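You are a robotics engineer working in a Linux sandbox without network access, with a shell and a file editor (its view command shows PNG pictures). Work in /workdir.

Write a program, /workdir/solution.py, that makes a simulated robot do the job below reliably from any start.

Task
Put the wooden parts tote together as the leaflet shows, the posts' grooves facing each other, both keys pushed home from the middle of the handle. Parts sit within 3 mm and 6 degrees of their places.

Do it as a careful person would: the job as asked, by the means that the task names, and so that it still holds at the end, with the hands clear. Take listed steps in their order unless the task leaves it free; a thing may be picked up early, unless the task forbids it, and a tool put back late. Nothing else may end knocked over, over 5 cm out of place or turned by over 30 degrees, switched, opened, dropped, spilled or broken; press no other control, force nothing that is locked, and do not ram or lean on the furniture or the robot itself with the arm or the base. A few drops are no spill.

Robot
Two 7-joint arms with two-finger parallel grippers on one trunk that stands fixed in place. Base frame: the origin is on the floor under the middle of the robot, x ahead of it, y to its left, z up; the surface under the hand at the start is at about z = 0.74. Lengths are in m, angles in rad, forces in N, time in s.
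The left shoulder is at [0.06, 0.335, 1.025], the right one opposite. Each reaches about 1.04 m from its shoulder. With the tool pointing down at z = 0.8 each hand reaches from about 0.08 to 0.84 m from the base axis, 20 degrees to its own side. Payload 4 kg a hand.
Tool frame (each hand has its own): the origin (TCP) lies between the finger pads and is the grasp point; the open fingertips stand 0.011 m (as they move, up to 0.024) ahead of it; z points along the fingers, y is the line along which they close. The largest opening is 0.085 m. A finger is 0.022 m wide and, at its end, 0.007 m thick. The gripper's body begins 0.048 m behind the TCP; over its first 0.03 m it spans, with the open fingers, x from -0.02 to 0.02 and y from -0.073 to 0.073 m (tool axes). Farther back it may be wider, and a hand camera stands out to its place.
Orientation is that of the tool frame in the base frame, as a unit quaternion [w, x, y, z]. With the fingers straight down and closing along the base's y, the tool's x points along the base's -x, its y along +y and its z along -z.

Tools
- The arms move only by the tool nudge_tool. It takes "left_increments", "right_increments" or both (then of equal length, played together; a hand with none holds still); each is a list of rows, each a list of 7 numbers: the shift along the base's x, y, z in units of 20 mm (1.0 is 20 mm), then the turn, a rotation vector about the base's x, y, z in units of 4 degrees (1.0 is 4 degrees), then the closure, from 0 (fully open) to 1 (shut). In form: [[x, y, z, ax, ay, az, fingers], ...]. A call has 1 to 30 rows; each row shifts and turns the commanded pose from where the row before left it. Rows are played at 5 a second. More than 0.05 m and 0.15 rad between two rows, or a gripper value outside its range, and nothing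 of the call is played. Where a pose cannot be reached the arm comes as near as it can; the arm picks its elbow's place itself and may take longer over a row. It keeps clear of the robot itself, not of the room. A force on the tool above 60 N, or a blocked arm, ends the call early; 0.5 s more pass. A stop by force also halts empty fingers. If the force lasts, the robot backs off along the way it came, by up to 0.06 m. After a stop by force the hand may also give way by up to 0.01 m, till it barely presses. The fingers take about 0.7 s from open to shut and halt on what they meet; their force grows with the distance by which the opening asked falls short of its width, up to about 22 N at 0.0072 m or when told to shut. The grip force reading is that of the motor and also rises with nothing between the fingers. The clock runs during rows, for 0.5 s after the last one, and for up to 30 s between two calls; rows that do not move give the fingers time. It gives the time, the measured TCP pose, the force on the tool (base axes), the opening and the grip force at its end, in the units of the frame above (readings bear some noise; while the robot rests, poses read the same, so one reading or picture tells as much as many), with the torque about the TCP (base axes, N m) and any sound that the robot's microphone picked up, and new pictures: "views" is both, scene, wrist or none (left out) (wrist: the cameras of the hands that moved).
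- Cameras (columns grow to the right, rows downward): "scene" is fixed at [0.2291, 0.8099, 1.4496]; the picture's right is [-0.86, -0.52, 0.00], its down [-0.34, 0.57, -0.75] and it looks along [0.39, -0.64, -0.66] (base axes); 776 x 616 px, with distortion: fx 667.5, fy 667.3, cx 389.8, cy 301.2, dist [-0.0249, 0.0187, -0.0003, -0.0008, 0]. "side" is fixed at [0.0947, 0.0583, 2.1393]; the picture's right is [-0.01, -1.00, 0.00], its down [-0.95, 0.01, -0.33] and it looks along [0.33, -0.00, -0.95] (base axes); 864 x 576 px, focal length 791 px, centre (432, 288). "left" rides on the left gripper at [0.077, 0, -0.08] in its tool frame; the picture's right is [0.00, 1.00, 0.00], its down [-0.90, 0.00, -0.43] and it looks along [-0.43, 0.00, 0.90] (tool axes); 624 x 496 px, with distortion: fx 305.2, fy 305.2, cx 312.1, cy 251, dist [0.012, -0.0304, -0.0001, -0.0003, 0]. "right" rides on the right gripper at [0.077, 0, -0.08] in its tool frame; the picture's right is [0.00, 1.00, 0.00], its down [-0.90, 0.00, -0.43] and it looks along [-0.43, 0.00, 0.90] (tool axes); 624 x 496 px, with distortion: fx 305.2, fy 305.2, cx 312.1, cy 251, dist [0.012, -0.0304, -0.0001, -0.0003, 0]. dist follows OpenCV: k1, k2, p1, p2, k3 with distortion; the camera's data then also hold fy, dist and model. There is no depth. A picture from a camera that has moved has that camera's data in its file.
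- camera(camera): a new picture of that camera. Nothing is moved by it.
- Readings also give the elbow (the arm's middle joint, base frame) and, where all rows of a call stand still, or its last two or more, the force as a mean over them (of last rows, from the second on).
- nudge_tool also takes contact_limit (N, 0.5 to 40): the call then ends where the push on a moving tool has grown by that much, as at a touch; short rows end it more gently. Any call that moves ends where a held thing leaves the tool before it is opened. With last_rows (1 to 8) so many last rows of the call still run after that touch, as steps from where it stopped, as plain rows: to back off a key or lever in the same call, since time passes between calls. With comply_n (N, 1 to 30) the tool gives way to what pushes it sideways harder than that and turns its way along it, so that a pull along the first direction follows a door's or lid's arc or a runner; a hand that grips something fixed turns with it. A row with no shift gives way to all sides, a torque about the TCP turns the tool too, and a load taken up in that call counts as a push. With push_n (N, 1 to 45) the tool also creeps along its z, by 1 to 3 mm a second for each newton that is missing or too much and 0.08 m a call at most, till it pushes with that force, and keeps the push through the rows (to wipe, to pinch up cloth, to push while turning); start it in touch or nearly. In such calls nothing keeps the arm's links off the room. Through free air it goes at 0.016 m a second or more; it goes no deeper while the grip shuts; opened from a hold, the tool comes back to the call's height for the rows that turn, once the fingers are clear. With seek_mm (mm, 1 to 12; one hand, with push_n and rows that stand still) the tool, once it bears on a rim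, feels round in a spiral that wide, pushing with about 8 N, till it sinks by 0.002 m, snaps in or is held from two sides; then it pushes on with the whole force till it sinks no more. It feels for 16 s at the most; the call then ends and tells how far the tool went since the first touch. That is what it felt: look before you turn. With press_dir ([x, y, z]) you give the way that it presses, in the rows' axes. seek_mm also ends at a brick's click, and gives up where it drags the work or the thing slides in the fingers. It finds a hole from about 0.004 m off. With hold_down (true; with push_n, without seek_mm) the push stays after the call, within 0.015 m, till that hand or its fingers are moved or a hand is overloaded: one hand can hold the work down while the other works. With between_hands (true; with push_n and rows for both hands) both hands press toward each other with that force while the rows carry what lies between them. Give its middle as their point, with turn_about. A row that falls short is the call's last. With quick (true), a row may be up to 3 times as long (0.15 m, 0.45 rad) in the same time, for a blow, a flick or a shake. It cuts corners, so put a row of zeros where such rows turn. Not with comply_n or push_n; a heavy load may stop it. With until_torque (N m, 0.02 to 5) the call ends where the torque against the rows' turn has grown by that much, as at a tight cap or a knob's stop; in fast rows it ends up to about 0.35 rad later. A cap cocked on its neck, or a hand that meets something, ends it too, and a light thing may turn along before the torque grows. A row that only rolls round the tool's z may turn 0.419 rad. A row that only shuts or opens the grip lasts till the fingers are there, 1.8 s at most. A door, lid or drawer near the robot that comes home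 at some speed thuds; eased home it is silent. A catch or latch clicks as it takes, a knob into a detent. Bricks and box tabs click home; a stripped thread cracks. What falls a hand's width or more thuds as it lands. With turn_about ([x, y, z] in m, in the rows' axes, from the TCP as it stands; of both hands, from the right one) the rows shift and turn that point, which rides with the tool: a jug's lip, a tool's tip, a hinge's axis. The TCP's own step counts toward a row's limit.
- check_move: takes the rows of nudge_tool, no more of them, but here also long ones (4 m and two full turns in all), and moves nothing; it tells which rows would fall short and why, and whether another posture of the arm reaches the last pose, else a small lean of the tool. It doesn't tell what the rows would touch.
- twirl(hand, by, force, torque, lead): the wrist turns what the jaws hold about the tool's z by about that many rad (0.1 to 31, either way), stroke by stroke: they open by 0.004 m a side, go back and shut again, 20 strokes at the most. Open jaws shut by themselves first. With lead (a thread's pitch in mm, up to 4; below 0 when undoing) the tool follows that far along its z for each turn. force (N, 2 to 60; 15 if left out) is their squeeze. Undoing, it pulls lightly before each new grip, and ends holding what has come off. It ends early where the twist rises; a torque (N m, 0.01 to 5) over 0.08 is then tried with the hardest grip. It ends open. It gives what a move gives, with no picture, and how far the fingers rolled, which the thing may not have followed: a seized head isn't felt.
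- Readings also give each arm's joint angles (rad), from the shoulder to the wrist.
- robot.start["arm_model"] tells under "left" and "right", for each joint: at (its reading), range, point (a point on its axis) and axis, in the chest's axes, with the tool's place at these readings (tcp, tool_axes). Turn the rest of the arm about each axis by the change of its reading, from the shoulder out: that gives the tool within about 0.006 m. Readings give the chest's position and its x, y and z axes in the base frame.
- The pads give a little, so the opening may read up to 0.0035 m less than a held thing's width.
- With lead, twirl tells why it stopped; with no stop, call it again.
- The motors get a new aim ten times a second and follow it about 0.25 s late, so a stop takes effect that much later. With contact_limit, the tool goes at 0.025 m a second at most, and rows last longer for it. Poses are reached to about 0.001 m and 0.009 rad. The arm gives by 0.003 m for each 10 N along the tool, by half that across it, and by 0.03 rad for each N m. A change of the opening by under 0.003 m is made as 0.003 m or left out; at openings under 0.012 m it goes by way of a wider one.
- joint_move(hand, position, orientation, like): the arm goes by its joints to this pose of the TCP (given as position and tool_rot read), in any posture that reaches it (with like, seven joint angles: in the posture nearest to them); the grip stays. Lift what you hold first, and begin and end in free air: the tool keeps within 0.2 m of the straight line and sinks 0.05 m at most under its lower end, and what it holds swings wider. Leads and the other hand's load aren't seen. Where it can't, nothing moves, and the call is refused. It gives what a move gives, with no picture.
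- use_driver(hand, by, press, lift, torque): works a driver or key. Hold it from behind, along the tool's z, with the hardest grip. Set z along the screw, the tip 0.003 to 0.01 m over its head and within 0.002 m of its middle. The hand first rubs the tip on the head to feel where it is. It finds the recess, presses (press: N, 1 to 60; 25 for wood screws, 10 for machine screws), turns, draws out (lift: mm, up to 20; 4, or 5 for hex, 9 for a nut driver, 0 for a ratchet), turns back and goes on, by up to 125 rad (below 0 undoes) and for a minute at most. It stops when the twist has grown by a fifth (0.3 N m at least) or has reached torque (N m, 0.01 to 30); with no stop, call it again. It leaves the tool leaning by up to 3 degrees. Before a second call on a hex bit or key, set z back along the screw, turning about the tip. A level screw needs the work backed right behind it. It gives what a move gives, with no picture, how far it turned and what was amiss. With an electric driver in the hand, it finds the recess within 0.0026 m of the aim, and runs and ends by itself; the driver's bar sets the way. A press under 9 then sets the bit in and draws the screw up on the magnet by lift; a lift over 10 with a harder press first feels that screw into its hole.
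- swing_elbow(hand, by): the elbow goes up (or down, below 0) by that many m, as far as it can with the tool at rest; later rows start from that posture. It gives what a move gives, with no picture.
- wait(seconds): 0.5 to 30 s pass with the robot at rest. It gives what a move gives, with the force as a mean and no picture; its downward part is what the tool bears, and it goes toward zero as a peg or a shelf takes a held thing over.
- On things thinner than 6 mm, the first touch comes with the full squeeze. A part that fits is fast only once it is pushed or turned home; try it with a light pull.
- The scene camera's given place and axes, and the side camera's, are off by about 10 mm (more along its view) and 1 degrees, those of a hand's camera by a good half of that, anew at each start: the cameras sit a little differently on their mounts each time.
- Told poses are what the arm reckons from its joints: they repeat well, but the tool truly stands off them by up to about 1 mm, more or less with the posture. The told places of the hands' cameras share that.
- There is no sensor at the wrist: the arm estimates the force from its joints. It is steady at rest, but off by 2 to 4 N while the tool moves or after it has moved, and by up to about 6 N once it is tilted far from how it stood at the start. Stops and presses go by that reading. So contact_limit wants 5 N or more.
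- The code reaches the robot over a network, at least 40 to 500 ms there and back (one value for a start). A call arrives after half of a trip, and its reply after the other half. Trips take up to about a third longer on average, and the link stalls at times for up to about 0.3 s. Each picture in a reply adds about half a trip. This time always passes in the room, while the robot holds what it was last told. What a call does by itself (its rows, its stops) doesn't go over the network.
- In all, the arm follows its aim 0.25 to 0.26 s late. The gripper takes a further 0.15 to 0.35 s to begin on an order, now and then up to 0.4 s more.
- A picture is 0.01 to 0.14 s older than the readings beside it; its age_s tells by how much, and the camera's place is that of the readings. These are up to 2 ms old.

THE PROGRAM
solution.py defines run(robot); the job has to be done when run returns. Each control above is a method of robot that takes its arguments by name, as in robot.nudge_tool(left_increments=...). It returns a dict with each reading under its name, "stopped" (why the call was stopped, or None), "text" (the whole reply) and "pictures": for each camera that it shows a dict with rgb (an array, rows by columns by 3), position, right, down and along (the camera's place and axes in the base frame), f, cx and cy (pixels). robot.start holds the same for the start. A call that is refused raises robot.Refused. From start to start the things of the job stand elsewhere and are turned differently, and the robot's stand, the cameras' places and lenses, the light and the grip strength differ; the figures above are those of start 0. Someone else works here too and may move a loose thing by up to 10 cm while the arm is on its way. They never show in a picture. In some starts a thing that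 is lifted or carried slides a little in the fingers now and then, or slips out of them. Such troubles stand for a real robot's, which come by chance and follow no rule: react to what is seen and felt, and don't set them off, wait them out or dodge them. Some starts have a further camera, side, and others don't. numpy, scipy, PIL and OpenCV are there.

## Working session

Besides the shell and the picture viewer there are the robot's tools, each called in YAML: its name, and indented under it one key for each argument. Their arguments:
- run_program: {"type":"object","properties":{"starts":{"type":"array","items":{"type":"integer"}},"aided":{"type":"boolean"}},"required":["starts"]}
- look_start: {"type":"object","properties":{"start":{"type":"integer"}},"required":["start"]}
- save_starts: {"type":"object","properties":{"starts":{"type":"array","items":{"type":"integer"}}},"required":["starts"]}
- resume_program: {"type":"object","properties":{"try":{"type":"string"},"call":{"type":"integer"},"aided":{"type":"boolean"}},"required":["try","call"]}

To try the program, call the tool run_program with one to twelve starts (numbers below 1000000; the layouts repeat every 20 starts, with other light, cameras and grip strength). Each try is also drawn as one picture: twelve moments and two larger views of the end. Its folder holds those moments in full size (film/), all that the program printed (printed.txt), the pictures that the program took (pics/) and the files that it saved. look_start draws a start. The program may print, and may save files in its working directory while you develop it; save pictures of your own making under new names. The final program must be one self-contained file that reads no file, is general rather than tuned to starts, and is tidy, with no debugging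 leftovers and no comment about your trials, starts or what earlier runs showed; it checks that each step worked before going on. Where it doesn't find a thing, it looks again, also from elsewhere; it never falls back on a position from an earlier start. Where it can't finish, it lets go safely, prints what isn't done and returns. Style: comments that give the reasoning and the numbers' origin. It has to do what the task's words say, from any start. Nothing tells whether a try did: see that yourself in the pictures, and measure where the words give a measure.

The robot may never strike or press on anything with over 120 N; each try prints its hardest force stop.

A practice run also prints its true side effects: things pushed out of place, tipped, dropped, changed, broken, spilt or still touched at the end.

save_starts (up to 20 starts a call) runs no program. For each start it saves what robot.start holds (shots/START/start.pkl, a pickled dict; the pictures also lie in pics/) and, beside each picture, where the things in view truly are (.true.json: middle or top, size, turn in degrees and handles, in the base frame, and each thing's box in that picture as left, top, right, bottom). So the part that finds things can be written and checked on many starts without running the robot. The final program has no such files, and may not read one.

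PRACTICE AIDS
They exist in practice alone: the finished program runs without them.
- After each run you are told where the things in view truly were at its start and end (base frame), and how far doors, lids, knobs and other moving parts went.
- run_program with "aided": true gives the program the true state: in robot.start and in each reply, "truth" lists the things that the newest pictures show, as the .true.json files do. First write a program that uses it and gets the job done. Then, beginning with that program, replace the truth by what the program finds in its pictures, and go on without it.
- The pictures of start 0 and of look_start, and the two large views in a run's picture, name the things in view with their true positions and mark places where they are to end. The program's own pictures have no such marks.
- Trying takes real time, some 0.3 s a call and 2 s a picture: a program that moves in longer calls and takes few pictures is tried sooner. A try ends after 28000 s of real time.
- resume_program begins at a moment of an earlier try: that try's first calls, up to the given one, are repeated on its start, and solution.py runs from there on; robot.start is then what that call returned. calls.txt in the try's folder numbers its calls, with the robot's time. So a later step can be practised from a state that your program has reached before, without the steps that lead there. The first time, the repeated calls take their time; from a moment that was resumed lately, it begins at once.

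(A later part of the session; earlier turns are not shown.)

```bash
cd /workdir && cat src/20_vision.py
```

```text
# ---------------------------------------------------------------- seeing
# A colour is judged by its tint, (log R/G, log B/G), which shade hardly changes.  These are
# the kit's tints under a neutral light, in the order PALE, WALNUT, BLUE, MAT, UNKNOWN.

TINTS = np.array([[0.09, -0.21], [0.26, -0.26], [-0.49, 0.27], [-0.32, -0.09], [0, 0]])
MARK_ERROR = 0.6      # px; neighbouring marks err alike, so each counts as no better than this


def tint_of(rgb):
    logs = np.log(rgb + 10.)
    return logs[..., ::2] - logs[..., 1:2]


def sample(image, pixels, how=cv2.INTER_LINEAR):
    """The image's values at an n x m array of pixels."""
    return cv2.remap(image, np.float32(pixels), None, how, borderMode=cv2.BORDER_REPLICATE)


def cast(shape, rays):
    """Where rays (x, y, 1) from the origin first meet a shape: depth, block (-1: none), normal."""
    z = shape.corners[..., 2]
    flat = shape.corners[..., :2] / np.maximum(z, 1)[..., None]
    straddles = (z.min(1) < 1)[:, None]
    low, high = np.where(straddles, -9, flat.min(1)), np.where(straddles, 9, flat.max(1))
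    near = np.tile(z.max(1) > 1, (len(rays), 1))
    for k in range(2):
        near &= (rays[:, k, None] > low[:, k]) & (rays[:, k, None] < high[:, k])
    i, j = np.nonzero(near)
    faces = shape.faces[j]
    rate = np.einsum('nfk,nk->nf', faces[..., :3], rays[i]) + 1e-12
    crossing = -faces[..., 3] / rate
    entries = np.where(rate < 0, crossing, 0)
    enter = entries.max(1)
    hits = np.flatnonzero((enter > 0) & (enter < np.where(rate > 0, crossing, np.inf).min(1)))
    hits = hits[np.argsort(enter[hits])]
    met, first = np.unique(i[hits], return_index=True)
    hits = hits[first]
    depth, block, normal = np.full(len(rays), 1e6), np.full(len(rays), -1), np.zeros((len(rays), 3))
    depth[met], block[met], normal[met] = enter[hits], j[hits], faces[hits, entries[hits].argmax(1), :3]
    return depth, block, normal


class View:
    """A picture, the chain of links that places its camera, and the hands' shapes at that moment."""

    def __init__(self, picture, hands, *links):
        self.picture, self.hands, self.links = picture, hands, links
        self.size = np.array(picture['rgb'].shape[1::-1])
        self.focal = np.array([picture['f'], picture.get('fy', picture['f'])])
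        self.centre = np.array([picture['cx'], picture['cy']])
        self.lens = np.array(picture.get('dist', np.zeros(5)), float)

    @property
    def pose(self):
        return chained(self.links)

    def rgb(self):
        return cv2.GaussianBlur(np.float32(self.picture['rgb']), (0, 0), 0.6)

    def colours(self):
        """Which of the kit's colours each pixel has.  The mat serves to take out the light's cast."""
        rgb = cv2.GaussianBlur(self.rgb, (0, 0), 0.6)
        tint = tint_of(rgb)
        on_mat = norm(tint - TINTS[MAT], axis=2) < 0.12
        if on_mat.mean() > 0.02:
            tint -= np.median(tint[on_mat], axis=0) - TINTS[MAT]
        red, blue = tint[..., 0], tint[..., 1]
        # Pale wood turns yellow-brown in the shade, but never as red as walnut.
        walnut = (red > 0.1) & (red < 0.5) & (red + 0.5 * blue > 0.06) & (blue > -0.45)
        pale = (red > 0) & (blue < -0.11) | (rgb[..., 0] > 245)
        return np.select([(red < -0.2) & (blue > 0.12), (red < -0.14) & (blue < 0.04), walnut, pale],
                         [BLUE, MAT, WALNUT, PALE], UNKNOWN)

    def project(self, points):
        """Pixels of points in the camera's frame.  The lens model only holds inside the
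        picture, so it is cut off at the corners' radius."""
        x, y = np.moveaxis(points[..., :2] / np.maximum(points[..., 2:], 1), -1, 0)
        k1, k2, p1, p2, k3 = self.lens
        r = np.minimum(x * x + y * y, 2)
        gain = 1 + r * (k1 + r * (k2 + r * k3))
        return np.stack([x * gain + 2 * p1 * x * y + p2 * (r + 2 * x * x),
                         y * gain + 2 * p2 * x * y + p1 * (r + 2 * y * y)], -1) * self.focal + self.centre

    def rays(self, pixels):
        rays = np.c_[(pixels - self.centre) / self.focal, np.ones(len(pixels))]
        for _ in range(4):
            rays[:, :2] += (pixels - self.project(rays)) / self.focal
        return rays

    def shows(self, pixels, margin=4):
        return ((pixels > margin) & (pixels < self.size - 1 - margin)).all(-1)

    def scene(self, things):
        """All solids in the camera's frame, and each block's owner: a thing's number, the next
        number for the hands, and, in a last entry that stands for no block, -1."""
        shapes = [thing.solid for thing in things] + [self.hands]
        owners = np.repeat(np.arange(len(shapes)), [len(shape.faces) for shape in shapes])
        return join(*shapes).at(inv(self.pose)), np.r_[owners, -1]


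def leverage(links, points, pull, columns):
    """How far points that ride on a chain move along `pull` per unit of each free link's slack."""
    slopes, pivot = np.zeros((len(points), 6 * len(columns))), SAME
    for link in links:
        pivot = pivot @ link.pose
        if link in columns:
            slopes[:, columns[link]] = np.c_[pull @ pivot[:3, :3], np.cross(points - pivot[:3, 3], pull) @ pivot[:3, :3]]
    return slopes


def unknowns(links):
    """For the links that have play: their columns in the equations, and how firmly each unknown is held."""
    links = [link for link in dict.fromkeys(links) if link.play.any()]
    columns = {link: slice(6 * k, 6 * k + 6) for k, link in enumerate(links)}
    return columns, np.concatenate([np.maximum(link.play, 1e-6) ** -2 for link in links])


class Marks:
    """Points, about 5 px apart, along those edges of the things (or of one of them) that a view should show."""

    def __init__(self, view, things, only=None):
        self.view, self.things = view, things
        scene, owners = view.scene(things)
        edge_owner = np.repeat(np.arange(len(things)), [len(thing.kind.shape.edges) for thing in things])
        start, span = scene.edges[:, 0], scene.edges[:, 1] - scene.edges[:, 0]
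        nearest = np.maximum(norm(start + span / 2, axis=1) - norm(span, axis=1) / 3, 60)
        across = norm(np.cross(span, unit(start + span / 2)), axis=1)
        counts = np.clip(across * view.focal[0] / nearest / 5, 1, 80).astype(int)
        if only:
            counts[edge_owner != things.index(only)] = 0
        edge = np.repeat(np.arange(len(counts)), counts)
        share = (np.arange(len(edge)) - np.repeat(np.cumsum(counts) - counts, counts) + 0.5) / counts[edge]
        points = start[edge] + span[edge] * share[:, None]
        keep = np.flatnonzero((points[:, 2] > 20) & view.shows(view.project(points)))
        keep = keep[cast(scene, points[keep] / points[keep, 2:])[0] > points[keep, 2] - 0.3]
        edge, share = edge[keep], share[keep]
        self.owner = edge_owner[edge]
        ends = np.concatenate([thing.kind.shape.edges for thing in things])[edge]
        self.local = ends[:, 0] + (ends[:, 1] - ends[:, 0]) * share[:, None]
        self.direction = unit(ends[:, 1] - ends[:, 0])
        self.locate()

        # What lies to either side says how plain the edge will be, and which way its tint changes.
        colours = np.array([thing.kind.colour for thing in things] + [UNKNOWN, UNKNOWN])
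        (depth0, block0, face0), (depth1, block1, face1) = (
            cast(scene, view.rays(self.pixels + 0.7 * side * self.normals)) for side in (-1, 1))
        colour0, colour1 = colours[owners[block0]], colours[owners[block1]]
        self.step = unit(TINTS[colour1] - TINTS[colour0]) * ((colour0 != UNKNOWN) & (colour1 != UNKNOWN))[:, None]
        self.weight = np.select([colour0 != colour1, (face0 * face1).sum(1) < 0.9, abs(depth0 - depth1) > 4],
                                [1, 0.6, 0.3], 0)

        # Edges less than 3 px apart run together in the picture; only the plainest is to be trusted.
        i, j = cKDTree(self.pixels).query_pairs(5, output_type='ndarray').T
        gap = abs(((self.pixels[i] - self.pixels[j]) * self.normals[i]).sum(1))
        rivals = (abs((self.normals[i] * self.normals[j]).sum(1)) > 0.9) & (gap > 0.4) & (gap < 3)
        i, j = np.r_[i[rivals], j[rivals]], np.r_[j[rivals], i[rivals]]
        self.weight[i[self.weight[j] >= self.weight[i]]] *= 0.15

    def locate(self):
        """Brings the marks' points (in the camera's frame), pixels and normals up to date."""
        to_camera = inv(self.view.pose)
        poses = np.array([to_camera @ thing.pose for thing in self.things])[self.owner]
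        self.points = np.einsum('nij,nj->ni', poses[:, :3, :3], self.local) + poses[:, :3, 3]
        self.pixels = self.view.project(self.points)
        ahead = self.view.project(self.points + 0.1 * np.einsum('nij,nj->ni', poses[:, :3, :3], self.direction))
        self.normals = unit(ahead - self.pixels)[:, ::-1] * (-1, 1)

    def slopes(self, columns):
        """How many pixels each mark moves along its normal per unit of each unknown."""
        eye = self.view.pose
        pull = np.stack([((self.view.project(self.points + 0.01 * axis) - self.pixels) * self.normals).sum(1)
                         for axis in (X, Y, Z)], 1)
        pull, points = 100 * pull @ eye[:3, :3].T, carry(eye, self.points)
        slopes = -leverage(self.view.links, points, pull, columns)
        for k in np.unique(self.owner):
            rows = self.owner == k
            slopes[rows] += leverage(self.things[k].links, points[rows], pull[rows], columns)
        return slopes

    def profiles(self, reach):
        """Along each mark's normal, every half pixel: the offset, the picture's slope, and its
        contrast where the slope has a peak.  A tint that changes the wrong way (a shadow, say) counts less."""
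        steps = np.arange(-reach - 2, reach + 2.01, 0.5)
        spots = self.pixels[:, None] + steps[:, None] * self.normals[:, None]
        aside = 1.5 * self.normals[:, None, ::-1] * (-1, 1)
        rgb = sum(sample(self.view.rgb, spots + s * aside, cv2.INTER_CUBIC) for s in (-1, 0, 1)).clip(0) / 3
        slope = norm(rgb[:, 4:-2] - rgb[:, 2:-4], axis=2)
        contrast = slope / (rgb[:, 3:-3].mean(2) + 40)
        tints = tint_of(rgb)
        agrees = ((tints[:, 6:] - tints[:, :-6]) * self.step[:, None]).sum(2)
        contrast *= np.where(self.step.any(1)[:, None], np.clip(0.3 + agrees / 0.1, 0.15, 1), 1)
        contrast[:, 1:-1] *= (slope[:, 1:-1] >= slope[:, :-2]) & (slope[:, 1:-1] > slope[:, 2:])
        contrast[:, [0, -1]] = 0
        return steps[3:-3], slope, contrast

    def measure(self, reach):
        """For each mark, how far along its normal the picture's edge lies, and how plain it is."""
        steps, slope, contrast = self.profiles(reach)
        rows = np.arange(len(slope))
        best = (np.sqrt(contrast) * np.exp(-(steps / reach) ** 2))[:, 1:-1].argmax(1) + 1
        before, at, after = (slope[rows, best + k] for k in (-1, 0, 1))
        offset = steps[best] + 0.25 * np.clip((before - after) / np.minimum(before - 2 * at + after, -1e-6), -1, 1)
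        return offset, plainness(contrast[rows, best])

    def found(self):
        """For each mark, how surely the picture has an edge within a pixel of it."""
        self.locate()
        offset, plain = self.measure(1.5)
        return np.minimum(2 * plain, 1) * (abs(offset) < 1)


def plainness(contrast):
    """From 0 to 1.  The cameras' grain alone gives contrasts of up to about 0.03."""
    return np.clip((contrast - 0.03) / 0.1, 0, 1)


def marks_in(views, things, only=None):
    return [marks for marks in (Marks(view, things, only) for view in views) if len(marks.owner)]


Support = namedtuple('Support', 'found expected')


def support(all_marks, things):
    """For each thing, the weight of its marks that have an edge under them, and that of all."""
    tally = np.zeros((len(things), 2))
    for marks in all_marks:
        np.add.at(tally, marks.owner, np.c_[marks.found() * marks.weight, marks.weight])
    return {thing: Support(*row) for thing, row in zip(things, tally)}


def borne_out(views, things, thing):
    """The share of a thing's edges that the views show.  A long part that has slid lengthwise still has
    most of its edges in place, so those across its length must show too."""
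    marks = marks_in(views, things, thing)
    if not marks:
        return 0
    found, weight, across = map(np.concatenate, zip(*((m.found(), m.weight, abs(m.direction[:, 1]) < 0.5) for m in marks)))
    #DEV log('   borne out', round(found @ weight), round(weight.sum()), 'across', round(found @ (weight * across)), round(weight @ across), level=2)
    return min(found @ weight / (weight.sum() + 1), (found @ (weight * across) + 5) / (0.8 * weight @ across + 5))


def fit(views, things, reaches=(4, 3, 2, 1.5), only=None, links=None):
    """Sets the links' slack so that the things' edges fall on the pictures', looking for each within a
    shrinking reach (px).  All links with play take part, unless one thing or some links are named.
    Returns the support."""
    #DEV record_fit(views, things, reaches, only)
    columns, firmness = unknowns(links or ([only.own] if only else [link for item in (*views, *things) for link in item.links]))
    for k, reach in enumerate(reaches):
        if k % 2 == 0:
            all_marks = marks_in(views, things, only)
        if not all_marks:
            break
        rows = []
        for marks in all_marks:
            marks.locate()
            rows.append((*marks.measure(reach), marks.weight, marks.slopes(columns)))
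        offset, plain, weight, slopes = map(np.concatenate, zip(*rows))
        slack = np.concatenate([link.slack for link in columns])
        change = np.zeros(len(slack))
        for _ in range(4):
            trust = plain * weight / MARK_ERROR ** 2 / (1 + ((offset - slopes @ change) / (reach / 3)) ** 2)
            change = np.linalg.solve(slopes.T @ (slopes * trust[:, None]) + np.diag(firmness),
                                     slopes.T @ (trust * offset) - firmness * slack)
        for link, own in columns.items():
            link.slack = link.slack + change[own]
    return support(all_marks, things)


def vote(views, things, thing, moves):
    """Which of many moves of a thing's own link (rows of six numbers) lays the most of its marks on
    edges.  This reaches much farther than a fit.  Returns the move and its gain over staying.  Each mm
    costs half a mark, lest a long thing be moved along its length for nothing."""
    reach = 45
    columns, _ = unknowns([thing.own])
    moves = np.r_[np.zeros((1, 6)), moves]
    score = -0.5 * norm(moves[:, :3], axis=1)
    for marks in marks_in(views, things, thing):
        steps, _, contrast = marks.profiles(reach)
        merit = np.float32(plainness(contrast) * marks.weight[:, None])
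        merit = cv2.GaussianBlur(cv2.dilate(merit, np.ones((1, 5))), (5, 1), 1)
        spot = np.rint(np.float32(2 * marks.slopes(columns)) @ np.float32(moves.T)).astype(int) + len(steps) // 2
        score += np.take_along_axis(merit, spot.clip(0, len(steps) - 1), 1).sum(0)
    return moves[score.argmax()], score.max() - score[0]


@functools.cache
def bare_mat():
    """The board from above, 4 mm to a pixel and the kit's origin in the middle: 1 where the mat is bare."""
    image = np.zeros((256, 256), np.float32)
    covers = [FIXTURES.shape, BASE.shape] + [kind.shape.at(shift(x, y, z)) for kind, x, y, z, _ in RACKED]
    for shape, value in [(GREEN_MAT.shape, 1)] + [(shape, 0) for shape in covers]:
        for corners in shape.corners:
            cv2.fillConvexPoly(image, cv2.convexHull(np.int32(np.rint(corners[:, :2] / 4 + 127.5))), value)
    return cv2.GaussianBlur(image, (0, 0), 1.2)


def find_board(view, yaws):
    """The kit's pose by one view, and the area of green (mm2) that bears it out.  Whatever is green
    lies on the mat's own plane, so the green pixels are laid on that plane and the bare mat
    is slid over them."""
    z, corner, size = TABLE_Z + BOARD, np.array([-350, -1100]), (460, 550)
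    ground = np.stack(np.meshgrid(*(4. * np.arange(n) for n in size), [z]), -1)[:, :, 0] + (*corner, 0)
    points = carry(inv(view.pose), ground)
    pixels = view.project(points)
    green = sample(np.float32(view.colours == MAT), pixels) * (view.shows(pixels) & (points[..., 2] > 0))
    best = 0, SAME
    for yaw in yaws:
        pattern = cv2.warpAffine(bare_mat(), cv2.getRotationMatrix2D((127.5, 127.5), -yaw, 1), (256, 256))
        _, area, _, place = cv2.minMaxLoc(cv2.matchTemplate(np.float32(green), pattern, cv2.TM_CCORR))
        if 16 * area > best[0]:
            best = 16 * area, shift(*(corner + 4 * (np.array(place) + 127.5)), z) @ turn(Z, yaw)
    return best[::-1]
```

```bash
cd /workdir && sed -n 1,440p src/50_job.py
```

```text
# ---------------------------------------------------------------- the leaflet

class Seat:
    """A part's place in the tote, in the base's frame.

    The part goes in along `way` (in its own frame) by `stroke`.  It first meets the things of the
    kind `host` at its `joints`.  `play` is how loosely it sits once it is in.
    """

    def __init__(self, kind, pose, stroke, host, joints, play, way=-Z):
        self.kind, self.pose, self.stroke, self.host, self.play, self.way = kind, pose, stroke, host, play, way
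        self.joints = np.array(joints, float)
        self.part = self.started = None
        self.steps = self.pushes = 0

    def poses(self):
        """All but the posts and keys fit either way round."""
        return [self.pose] if self.kind in (POST, KEY) else [self.pose, self.pose @ turn(Z, 180)]


def ends(y):
    return [(0, j * y, 0) for j in SIGNS]


def leaflet():
    """The seats of steps 2 to 9; the first step, the base, lies ready.  Within a step, the far seats come first."""
    x, y = CORNER
    across, panel_play = turn(Z, 90), (0.6, 0.5, 0.1, 0.1, 0.8, 0.3)
    return [
        # Each post is turned so that its grooves face its two neighbours.
        *(Seat(POST, shift(i * x, j * y, 4) @ turn(Z, yaw), 14, BASE, [(11, 11, 0), (-11, -11, 0)], (0.3, 0.3, 0.1, 0.5, 0.5, 0.6))
          for i, j, yaw in ((1, 1, 180), (1, -1, 90), (-1, 1, -90), (-1, -1, 0))),
        Seat(LONG, shift(z=11.5), 6.5, BASE, ends(92), (0.3, 0.4, 0.1, 0.05, 0.6, 0.2)),
        *(Seat(END, shift(0, j * y, FLOOR) @ across, 80, POST, ends(54), panel_play) for j in SIGNS),
        *(Seat(SIDE, shift(i * x, 0, FLOOR), 80, POST, ends(99), panel_play) for i in SIGNS),
        *(Seat(SHORT, shift(0, 51 * j, FLOOR) @ across, 79, SIDE, ends(56), (0.5, 0.5, 0.1, 0.1, 0.8, 1)) for j in (1, -1, 0)),
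        *(Seat(RAIL, shift(i * x, 0, 4 + POST_TOP), 13, POST, ends(y), (0.8, 0.8, 0.15, 0.1, 0.4, 0.3)) for i in SIGNS),
        Seat(HANDLE, shift(z=156), 32, END, ends(y), (0.8, 1.5, 0.2, 0.1, 0.5, 0.3)),
        # A key goes outward from the handle's middle, till its head lies against the tenon.
        *(Seat(KEY, turn(Z, yaw) @ shift(0, y - 2.9, 168), 25.2, END, [(3.8, 25, 4), (-3.8, 25, 4)], (0.8, 2, 0.6, 1, 1, 2), Y)
          for yaw in (0, 180))]


# ---------------------------------------------------------------- holds

# How each kind is held to be set in: the axis along which the fingers close, the part's width there,
# the spot (x, y), how low the pads' lowest corner comes, and how much less that hold is liked.
HOLDS = {
    POST: [(X, 22, (0, 0), 66, 0), (Y, 22, (0, 0), 66, 0)],
    LONG: [(X, 6, (0, y), 38, abs(y) / 15) for y in (0, 25, -25)],
    END: [(X, 6, (0, 0), 140, 0), (Y, 22, (0, 0), 141, 0.5), *((X, 6, (0, j * 32), 86, 2) for j in SIGNS)],
    SIDE: [(X, 6, (0, y), 50, abs(y) / 15) for y in (0, 25, -25)],
    # The long divider crosses a short one's middle.
    SHORT: [(X, 6, (0, j * y), 41, y / 60) for y in (19, 25, 30, 35, 39) for j in SIGNS],
    RAIL: [(X, 22, (0, 0), -4, 0)],
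    HANDLE: [(X, 36, (0, 0), -4, 0)],
    # The pads stay behind the head's face, which comes to lie against the tenon; the more so, the more they are tilted.
    KEY: [(X, 15.7, (0, -13.3 - back), 3, back / 4) for back in (0, 1.5, 4.2)]}

TILTS = (0, 12, -12, 24, -24, 35, -35, 45, -45)
SPARES = (20, 10, 5)      # the fingers open this much wider than a part to take it, as room allows
AJAR = 12                 # and this much to let go
HOVER = 45                # over a part or a seat, before the hand comes straight down


def grasps(kind):
    """The holds of a kind at each tilt.  A tilt about the closing axis keeps the pads flat on the part."""
    for (axis, width, spot, lowest, cost), side, tilt in itertools.product(HOLDS[kind], SIGNS, TILTS):
        angle = np.radians(tilt)
        height = lowest + PAD_MIDDLE * np.cos(angle) + PAD_WIDTH / 2 * abs(np.sin(angle))
        tool = frame((*spot, height), side * axis, -Z) @ turn(Y, tilt) @ shift(z=PAD_MIDDLE - fingertip(width))
        yield Grasp(tool, width, cost + (tilt / 40) ** 2, FIRM)


def opened(width, spare):
    return hand_shape(round(min(width + spare, WIDEST)))


def way_off(tool):
    """The way by which the open fingers leave a part: upward between the pads, or backward if these lie nearly level."""
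    return unit(Z - tool[:3, 1] * tool[2, 1]) if abs(tool[2, 1]) < 0.7 else -tool[:3, 2]


def deepest_hold(part, facing, strip, others, everything):
    """The hold on a strip of a part's surface that goes as deep as the things around it allow, or None.
    The strip is as wide as a pad, and given in a frame that faces as the tool is to."""
    tips = strip[:, 2].min() + 26
    while (held := strip[strip[:, 2] < tips]).size:
        low, high = held[:, 1].min(), held[:, 1].max()
        pads = held[held[:, 1] < low + 0.6], held[held[:, 1] > high - 0.6]
        area, width = GRAIN ** 2 * min(map(len, pads)), high - low
        tool, lack = facing @ shift(0, (low + high) / 2, tips - fingertip(min(width, WIDEST))), 3
        if width < WIDEST - SPARES[-1] and area >= 30 and norm((pads[0].mean(0) - pads[1].mean(0))[::2]) < 4:
            lack = 1.3 - clearance(opened(width, SPARES[-1]), tool, everything, 2)
            lack = lack if lack > 0 else 1.3 - clearance(opened(width, 0), tool, others, 2)
            if lack <= 0:
                # A small patch, far from the part's middle, lets the part turn under its own weight.
                lever = norm(pads[0].mean(0)[::2] - carry(inv(facing) @ part.pose, middle_of(part.kind))[::2])
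                return Grasp(inv(part.pose) @ tool, width, 1 + tool[2, 2] + (40 + lever) / area, area)
        tips -= (lack + 0.3) / max(-facing[2, 2], 0.4)
    return None


def loose_grasps(part, others):
    """Holds on any two opposite faces of a part, from above or aslant, all along it."""
    points, everything = carry(part.pose, surface(part.kind)[0]), join(others, part.solid)
    step = min(12, np.ptp(points, axis=0).max() / 7)
    axes = [axis for axis in part.pose[:3, :3].T if abs(axis[2]) < 0.97]
    for closing, side, tilt in itertools.product(axes, SIGNS, range(-75, 76, 15)):
        facing = frame(points.mean(0), side * closing, closing * closing[2] - Z) @ turn(Y, tilt)
        local = carry(inv(facing), points)
        for x in np.arange(local[:, 0].min() - 4, local[:, 0].max() + 5, step) if facing[2, 2] < -0.2 else ():
            strip = local[abs(local[:, 0] - x) < PAD_WIDTH / 2] - x * X
            if grasp := deepest_hold(part, facing @ shift(x), strip, others, everything):
                yield grasp


# ---------------------------------------------------------------- planning

Take = namedtuple('Take', 'hand part grasp')
# The hand lets go `early`, by so many mm, where it has no room to take the part all the way.
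Plan = namedtuple('Plan', 'hand part grasp seat pose early', defaults=[0])


class Planner(Cell):
    """Chooses hands and holds."""

    def short_of(self, seat, pose, by):
        """Where a part is when it has `by` still to go to its seat, if all sits where it should.  A key
        is kept 0.8 mm over the handle, in the middle of the room that the tenon's hole leaves it."""
        return self.base.pose @ pose @ shift(*-by * seat.way + 0.8 * Z * (seat.kind is KEY))

    @staticmethod
    def pick_poses(take):
        """The tool over the part, on it, and with the part lifted a little."""
        tool = take.part.pose @ take.grasp.tool
        return take.hand.leaned(shift(*HOVER * way_off(tool)) @ tool), tool, shift(z=18) @ tool

    def place_poses(self, plan):
        """The tool over the seat, with the part about to enter, with it home, and drawn back."""
        hand, _, grasp, seat, pose, early = plan
        entry, home = (self.short_of(seat, pose, by) @ grasp.tool for by in (seat.stroke + 12, early))
        return hand.leaned(shift(z=18) @ entry), entry, home, hand.leaned(shift(z=HOVER + 10) @ home)

    def takes(self, parts):
        """All ways to take one of the parts that an arm can reach, each with its cost."""
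        options = []
        for part in parts:
            loose = loose_grasps(part, self.obstacles(part)) if part.own.play[2] > 1 else []
            for grasp, hand in itertools.product([*grasps(part.kind), *loose], self.hands):
                take = Take(hand, part, grasp)
                if (part.pose @ grasp.tool)[2, 2] < -0.2:
                    tools = self.pick_poses(take)
                    strain = hand.strain(np.array(tools)).max() + hand.dislike(tools[0])
                    options.append((strain + grasp.cost + norm(part.pose[:2, 3] - hand.shoulder[:2]) / 400, take))
        return sorted((option for option in options if option[0] < np.inf), key=lambda option: option[0])

    def plans(self, takes, seat):
        """Those of the takes that hold firmly and with which the hand also reaches a seat, the easiest first."""
        options = []
        takes = [(cost, take) for cost, take in takes if take.grasp.area >= FIRM * (0.3 if seat.kind is KEY else 1)]
        for (cost, take), pose in itertools.product(takes, seat.poses()):
            plan = Plan(*take, seat, pose)
            options.append((cost + 1.5 * take.hand.strain(np.array(self.place_poses(plan))).max(), plan))
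        return [plan for cost, plan in sorted(options, key=lambda option: option[0]) if cost < np.inf]

    def spare(self, take):
        """By how much the fingers can open to come down on a part; 0 if they can't come down on it."""
        hand, part, grasp = take[:3]
        over, on, _ = self.pick_poses(Take(hand, part, grasp))
        way, everything = [over] + line(over, on, 8), join(self.obstacles(part), part.solid)
        return next((spare for spare in SPARES if self.is_clear(hand, opened(grasp.width, spare), way, everything, 1.2)), 0)

    def can_place(self, plan, margin=2):
        hand, part, grasp = plan[:3]
        above, entry, home, away = self.place_poses(plan)
        others, seated = self.obstacles(part), part.kind.shape.at(home @ inv(grasp.tool))
        return (self.is_clear(hand, opened(grasp.width, 0), line(above, entry, 8) + line(entry, home, 8), others, margin)
                and self.is_clear(hand, opened(grasp.width, AJAR), [home] + line(home, away, 8), join(others, seated), margin))

    def can_carry(self, take, goal):
        """Whether a route leads from where a part now is to a tool pose, with the other arm parked."""
        hand, part, grasp = take[:3]
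        shape = join(opened(grasp.width, 0), part.kind.shape.at(inv(grasp.tool)))
        parked = self.other(hand).body(self.parking(self.other(hand))).grown(25)
        start = self.lifted(shape, part.pose @ grasp.tool, self.obstacles(part))
        return bool(self.route(hand, shape, start, goal, join(self.obstacles(part), parked), hand.posture(start).roll))

    def placings(self, part, seat, hands):
        """The plans by which the hands could set a part in, once they had it."""
        takes = [(grasp.cost, Take(hand, part, grasp)) for hand in hands for grasp in grasps(part.kind)]
        return filter(self.can_place, self.plans(takes, seat))

    def meetings(self, take, placings):
        """Poses in front of the robot to which a part can be carried, each with a plan by which the other
        hand takes it over there and sets it in."""
        giver, part, grasp = take
        taker, held, obstacles = self.other(giver), opened(grasp.width, AJAR), self.obstacles(part)
        turns = np.tile(SAME, (600, 1, 1))
        turns[:, :3, :3] = Rotation.random(len(turns), np.random.default_rng(0)).as_matrix()
        places = [shift(x, self.kit.pose[1, 3] + y, TABLE_Z + 330) for x in (400, 480) for y in (-100, 0, 100)]
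        poses = np.concatenate([place @ turns @ shift(*-grasp.tool[:3, 3]) for place in places])
        giving = giver.strain(poses @ grasp.tool)
        for plan in placings:
            wide = opened(plan.grasp.width, SPARES[0])
            way = [plan.grasp.tool @ shift(z=-back) for back in range(0, 61, 10)]
            if plan.hand is taker and all(clearance(wide, tool, join(held.at(grasp.tool), part.kind.shape), 5) >= 5 for tool in way):
                strains = giving + np.maximum(*(taker.strain(poses @ tool) for tool in way[::6]))
                for k in np.argsort(strains)[:min(8, (strains < 1).sum())]:
                    gives, takes = poses[k] @ grasp.tool, [poses[k] @ tool for tool in way]
                    if (self.is_clear(giver, held, [gives], obstacles, 30) and self.is_clear(taker, wide, takes, obstacles, 30)
                            and taker.arm_clearance(takes, giver.body(gives)) > 30 and self.can_carry(take, gives)):
                        yield poses[k], plan
                        break

    def stagings(self, take, placings, rest):
        """Poses on the bare mat, with a given side down, in which a key can be laid to be taken anew.  If it is
        upright, one of the placings must be able to take it from there."""
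        hand, part, grasp = take
        if (rest @ grasp.tool)[2, 2] > -0.55:
            return
        obstacles = self.obstacles(part)
        spots = carry(self.kit.pose, [(x, y, 0) for x in range(-150, 111, 20) for y in range(-380, 381, 20)])
        # Nothing within 40 mm of a spot is as much as 7 mm high, so the fingers have room all round.
        standing = self.obstacles(part, *(thing for thing in self.board if thing.kind in (GREEN_MAT, RIM, SURROUNDINGS)))
        spots = spots[standing.distance(spots, 40) >= 40]
        lying = shift(z=0.5 - carry(rest, part.kind.shape.points)[:, 2].min()) @ rest
        poses = np.array([shift(*spot) @ turn(Z, yaw) @ lying for spot in spots for yaw in range(0, 360, 30)])

        def strains(arm, tool):
            return np.maximum(arm.strain(poses @ tool), arm.strain(shift(z=HOVER) @ poses @ tool))
        onward = np.array([strains(plan.hand, plan.grasp.tool) + 0.1 * rank for rank, plan in enumerate(placings)])
        costs = strains(hand, grasp.tool) + (onward.min(0) if rest is SAME else strains(hand, inv(rest) @ turn(X, 180)))
        for k in np.argsort(costs)[:min(12, (costs < 3).sum())]:
            laid = Thing(part.kind, Link(poses[k]))
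            tool = poses[k] @ grasp.tool
            if (all(self.is_clear(hand, opened(grasp.width, spare), [tool, shift(z=HOVER) @ tool], obstacles, 1) for spare in (0, AJAR))
                    and (rest is not SAME or self.spare(placings[onward[:, k].argmin()]._replace(part=laid)))
                    and self.can_carry(take, shift(z=HOVER) @ tool)):
                yield poses[k]

    def resting_place(self, take, origin):
        """Where to put down a part that can't be got any farther: back where it was, if the hand now gets there.
        Otherwise, hanging straight under the hand, on a bare spot, where it has the most room to fall over."""
        hand, part, grasp = take
        obstacles, poses = self.obstacles(part), [origin]
        flat = [thing for thing in self.board if thing.kind in (GREEN_MAT, RIM, SURROUNDINGS)]
        spots = carry(self.kit.pose, [(x, y, -BOARD * (y > 400)) for x in range(-140, 111, 25) for y in range(-380, 521, 25)])
        rooms = self.obstacles(part, *flat).distance(spots, 120)
        depth = max(carry(inv(grasp.tool), part.kind.shape.points)[:, 2].max(), fingertip(grasp.width)) + 1.5
        for spot, yaw in itertools.product(spots[np.argsort(-rooms)], range(0, 360, 45)):
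            poses.append(shift(*spot + depth * Z) @ turn(Z, yaw) @ turn(X, 180) @ inv(grasp.tool))
        for pose in poses:
            tools = [pose @ grasp.tool, shift(z=HOVER) @ pose @ grasp.tool]
            if (hand.strain(np.array(tools)).max() < np.inf and self.is_clear(hand, opened(grasp.width, SPARES[-1]), tools, obstacles, 0.5)
                    and (pose is origin or clearance(part.kind.shape, pose, obstacles, 1) > 0.5) and self.can_carry(take, tools[1])):
                return pose
        return origin

    def slides(self, part):
        """Level moves of a part that meet nothing and keep it on the table; first those after which there are the most ways to take it."""
        others, pose, options = self.obstacles(part), part.own.pose, []
        raised = shift(z=2.5) @ part.pose
        least = min(clearance(part.kind.shape, raised, others, 1), 0.5) - 0.5
        for bearing in range(0, 360, 30):
            moves = np.outer(np.arange(3, 91, 3), carry(turn(Z, bearing), X))
            free = list(itertools.takewhile(lambda move: (
                clearance(part.kind.shape, shift(*move) @ raised, others, 1) > least
                and (move + carry(pose, middle_of(part.kind)))[0] > TABLE_SPAN[0, 0] + 35), moves))
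            for move in free[len(free) // 2::max(len(free) // 2 - 1, 1)] if len(free) > 3 else ():
                part.own.put(shift(*move) @ pose)
                takes = (take for _, take in self.takes([part]) if self.spare(take))
                options.append((len(list(itertools.islice(takes, 8))) - abs(norm(move) - 50) / 30 - move[0] / 100, move))
                part.own.put(pose)
        return [move for _, move in sorted(options, key=lambda option: -option[0])]

    def touches(self, part, move):
        """Hands, and poses for them, with the shut fingertips on top of a part and room for a move; near its middle first."""
        others, solid, shut = self.obstacles(part), part.solid, hand_shape(0)
        points, normals, _ = skin(part.kind)
        tops = carry(part.pose, points[unit(normals) @ part.pose[2, :3] > 0.6])
        tops = tops[np.argsort(norm(tops - carry(part.pose, middle_of(part.kind)), axis=1) - 2 * tops[:, 2])][::10]
        turns = [turn(Z, bearing) @ turn(Y, tilt) @ turn(Z, roll) @ turn(X, 180) for tilt in (0, 20, 40)
                 for bearing in range(0, 360, 45 if tilt else 360) for roll in range(0, 360, 45)]
        for top in tops:
            tools = shift(*top) @ turns @ shift(z=-fingertip(0))
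            options = [(strain + tool[2, 2], hand, tool) for hand in self.hands
                       for tool, strain in zip(tools, hand.strain(tools) + hand.strain(shift(*move) @ tools)) if strain < 2]
            for _, hand, tool in sorted(options, key=lambda option: option[0] + option[1].dislike(option[2])):
                on = next((on for on in (shift(z=z) @ tool for z in np.arange(0, 10, 0.5)) if clearance(shut, on, solid, 1) > 0), None)
                if on is not None:
                    way = line(hand.leaned(shift(z=HOVER) @ on), on, 8) + line(on, shift(*move) @ on, 8)
                    if self.is_clear(hand, shut, way, others, 3):
                        yield hand, on

    def detours(self, takes, seat):
        """Where no hold serves both to take a part and to set it in: a take, a pose to carry the part to, and the
        plan of the hand that takes it over there, or None if it is laid down.  A key that isn't
        upright and can't be handed over is laid on its back or a side, to be turned farther next time."""
        takes = list(itertools.islice(takes, 40 if seat.kind is KEY else 120))
        if takes:
            placings = list(self.placings(takes[0].part, seat, self.hands))
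            rests = resting_turns()[:4] if seat.kind is KEY and placings else []
            for rest in rests[:1] + [None] + rests[1:]:
                for take in takes:
                    if rest is None:
                        yield from ((take, pose, plan) for pose, plan in self.meetings(take, placings))
                    else:
                        yield from ((take, pose, None) for pose in self.stagings(take, placings, rest))

    def first_take(self, parts, seat):
        """The easiest way to take one of the parts so that it can be set in, at once or by a detour; or None."""
        takes = self.takes(parts)
        for plan in self.plans(takes, seat):
            if self.can_place(plan) and self.spare(plan) and self.can_carry(plan, self.place_poses(plan)[0]):
                return Take(*plan[:3])
        for part in parts[::-1]:
            for take, _, _ in self.detours((take for _, take in takes if take.part is part and self.spare(take)), seat):
                return take
        return None


# ---------------------------------------------------------------- the job

MOST_STEPS = 30           # at one seat, before the job is given up; two to four do when all goes well
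STUCK_PLAY = (1, 1, 3, 3, 2, 1)     # a part that hasn't gone home is still guided by its joints
HOME_WITHIN = 2.8, 5      # mm and degrees; the task allows 3 and 6
GROOVE_LEAN = 16          # degrees; so far the long divider can fall over in its groove
TENON, KEY_HEAD = 6, 13   # their thicknesses as the fingers read them
KEY_TIP = 3.5             # how far a key goes in before it binds
# A picture that shows nothing of use leaves numpy or OpenCV without data; that too only calls for another attempt.
SETBACKS = Trouble, ValueError, cv2.error


class Job(Planner):
    def __init__(self, robot):
        super().__init__(robot)
        self.seats = leaflet()
        self.groove, self.crossing = (next(seat for seat in self.seats if seat.kind is kind) for kind in (LONG, SHORT))
        self.preparations = [self.find_kit, self.survey, self.find_leaflet]
        self.origin, self.mishaps_before = None, 0      # as the held part was taken up

    # ---- taking a part

    def confirm(self, part, hand):
        """Looks at a part from just above it.  Someone may have moved it."""
        before, views = part.pose, self.look(hand)
        in_sight = fit(views, self.things)[part].expected > 12
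        #DEV log('  pick look', part.own.slack[:3].round(2), np.degrees(part.own.slack[3:]).round(2), 'arm', hand.link.slack[:3].round(2))
        if part.kind is POST and read_grooves(views, self.things, part):
            raise Trouble("the post's grooves face another way")
        length, degrees = apart(before, part.pose)
        if in_sight and borne_out(views, self.things, part) < 0.5 or length > 4 or degrees > 8:
            self.lose(part)
            raise Trouble(f'the {part.kind.name} is not where it was')

    def close_on(self, take, tool):
        """Slides the open fingers over a part and shuts them.  Where that fails they are drawn back."""
        hand, part, grasp = take[:3]
        start, gap = hand.tool, hand.gap
        if not hand.move(*line(hand.tool, tool, 6), contact_limit=8):
            hand.set_gap(0)
            if -PAD_GIVE < hand.gap - grasp.width < 2:
                return True
            hand.set_gap(gap)
        hand.move(start)
        return False

    def pick(self, take):
        hand, part, grasp = take
        over, on, _ = self.pick_poses(take)
        self.travel(hand, over, min(grasp.width + self.spare(take), WIDEST), [on])
        self.confirm(part, hand)
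        if not self.close_on(take, hand.reading_for(hand.link.pose, part.pose @ grasp.tool)):
            self.lose(part)
            raise Trouble(f'the fingers missed the {part.kind.name}')
        self.origin, self.mishaps_before = part.pose, len(hand.mishaps)
        hand.hold(part, grasp)
        self.rise(hand)

    def observe(self, part, eyes):
        """Looks at a held part and at the tote.  The part may have slid or turned between the pads."""
        views, start = self.look(*eyes), part.own.pose
        slides = np.array([(x, 0, z, 0, np.radians(tilt), 0) for x in range(-8, 9) for z in range(-8, 17)
                           for tilt in np.arange(-8, 8.1, 0.8)])

        def trial(guess):
            part.own.home, part.own.slack = part.own.home @ guess, part.own.slack * (0, 1, 0, 1, 0, 1)
            slide, gain = vote(views, self.things, part, slides)
            if gain > 5:
                part.own.home = part.own.home @ twist(slide)
            #DEV log('   slide', slide[[0, 2]], np.degrees(slide[4]).round(1), round(gain), level=2)

        trial(SAME)
        fit(views, self.things)
        share = borne_out(views, self.things, part)
        if share < 0.55:
            results = []
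            for x, tilt in itertools.product((0, 15, -15), range(-45, 46, 15)):
                part.own.put(start)
                trial(shift(x) @ turn(Y, tilt))
                found, expected = fit(views, self.things, only=part)[part]
                results.append((2 * found - expected, part.own.pose))
            part.own.put(max(results, key=lambda result: result[0])[1])
            fit(views, self.things)
            share = borne_out(views, self.things, part)
        #DEV log('  observe', round(share, 2), 'moved', untwist(inv(start) @ part.own.pose)[:3].round(1), np.degrees(untwist(inv(start) @ part.own.pose)[3:]).round(1), 'base', self.base.own.slack[:2].round(2))
        if share < 0.4:
            part.own.put(start)
            raise Trouble(f'the {part.kind.name} is not in the fingers as it was')
        # A slide within the pads' plane is for good; across it, the pads still hold the part as they did.
        part.own.home = part.own.home @ twist(part.own.slack * (1, 0, 1, 0, 1, 0))
        part.own.slack = part.own.slack * (0, 1, 0, 1, 0, 1)
        return views

    def hand_over(self, giver, pose, plan):
        """Passes a part to the other hand, at a pose in front of the robot."""
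        part, taker = giver.load, plan.hand
        #DEV log('HANDOVER', giver.name, plan.grasp.tool[:3, 3].round(), plan.grasp.tool[:3, 2].round(2))
        self.park(taker)
        self.travel(giver, pose @ giver.grasp.tool)
        self.spread(taker, plan.grasp.width + SPARES[0])
        self.follow(taker, self.way_to(taker, part.pose @ plan.grasp.tool @ shift(z=-60), True))
        self.observe(part, self.hands)
        if apart(pose, part.pose)[0] > 10 or apart(pose, part.pose)[1] > 8:
            raise Trouble(f'the {part.kind.name} has turned in the fingers')
        taker.move(taker.reading_for(taker.link.pose, part.pose @ plan.grasp.tool @ shift(z=-45)))
        if not self.close_on(plan, taker.reading_for(taker.link.pose, part.pose @ plan.grasp.tool)):
            raise Trouble(f'the {taker.name} hand missed the {part.kind.name}')
        giver.load = None
        taker.hold(part, plan.grasp)
        giver.set_gap(min(giver.width + AJAR, WIDEST))
        giver.move(*line(giver.tool, giver.tool @ shift(z=-50), 10))

    def lay_down(self, hand, pose):
        """Lowers a held part to a pose, or till it touches, and lets go."""
        part = hand.load
        #DEV log('LAY', hand.name, (inv(self.kit.pose) @ pose)[:3, 3].round(), 'up', pose[2, :3].round(2))
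```

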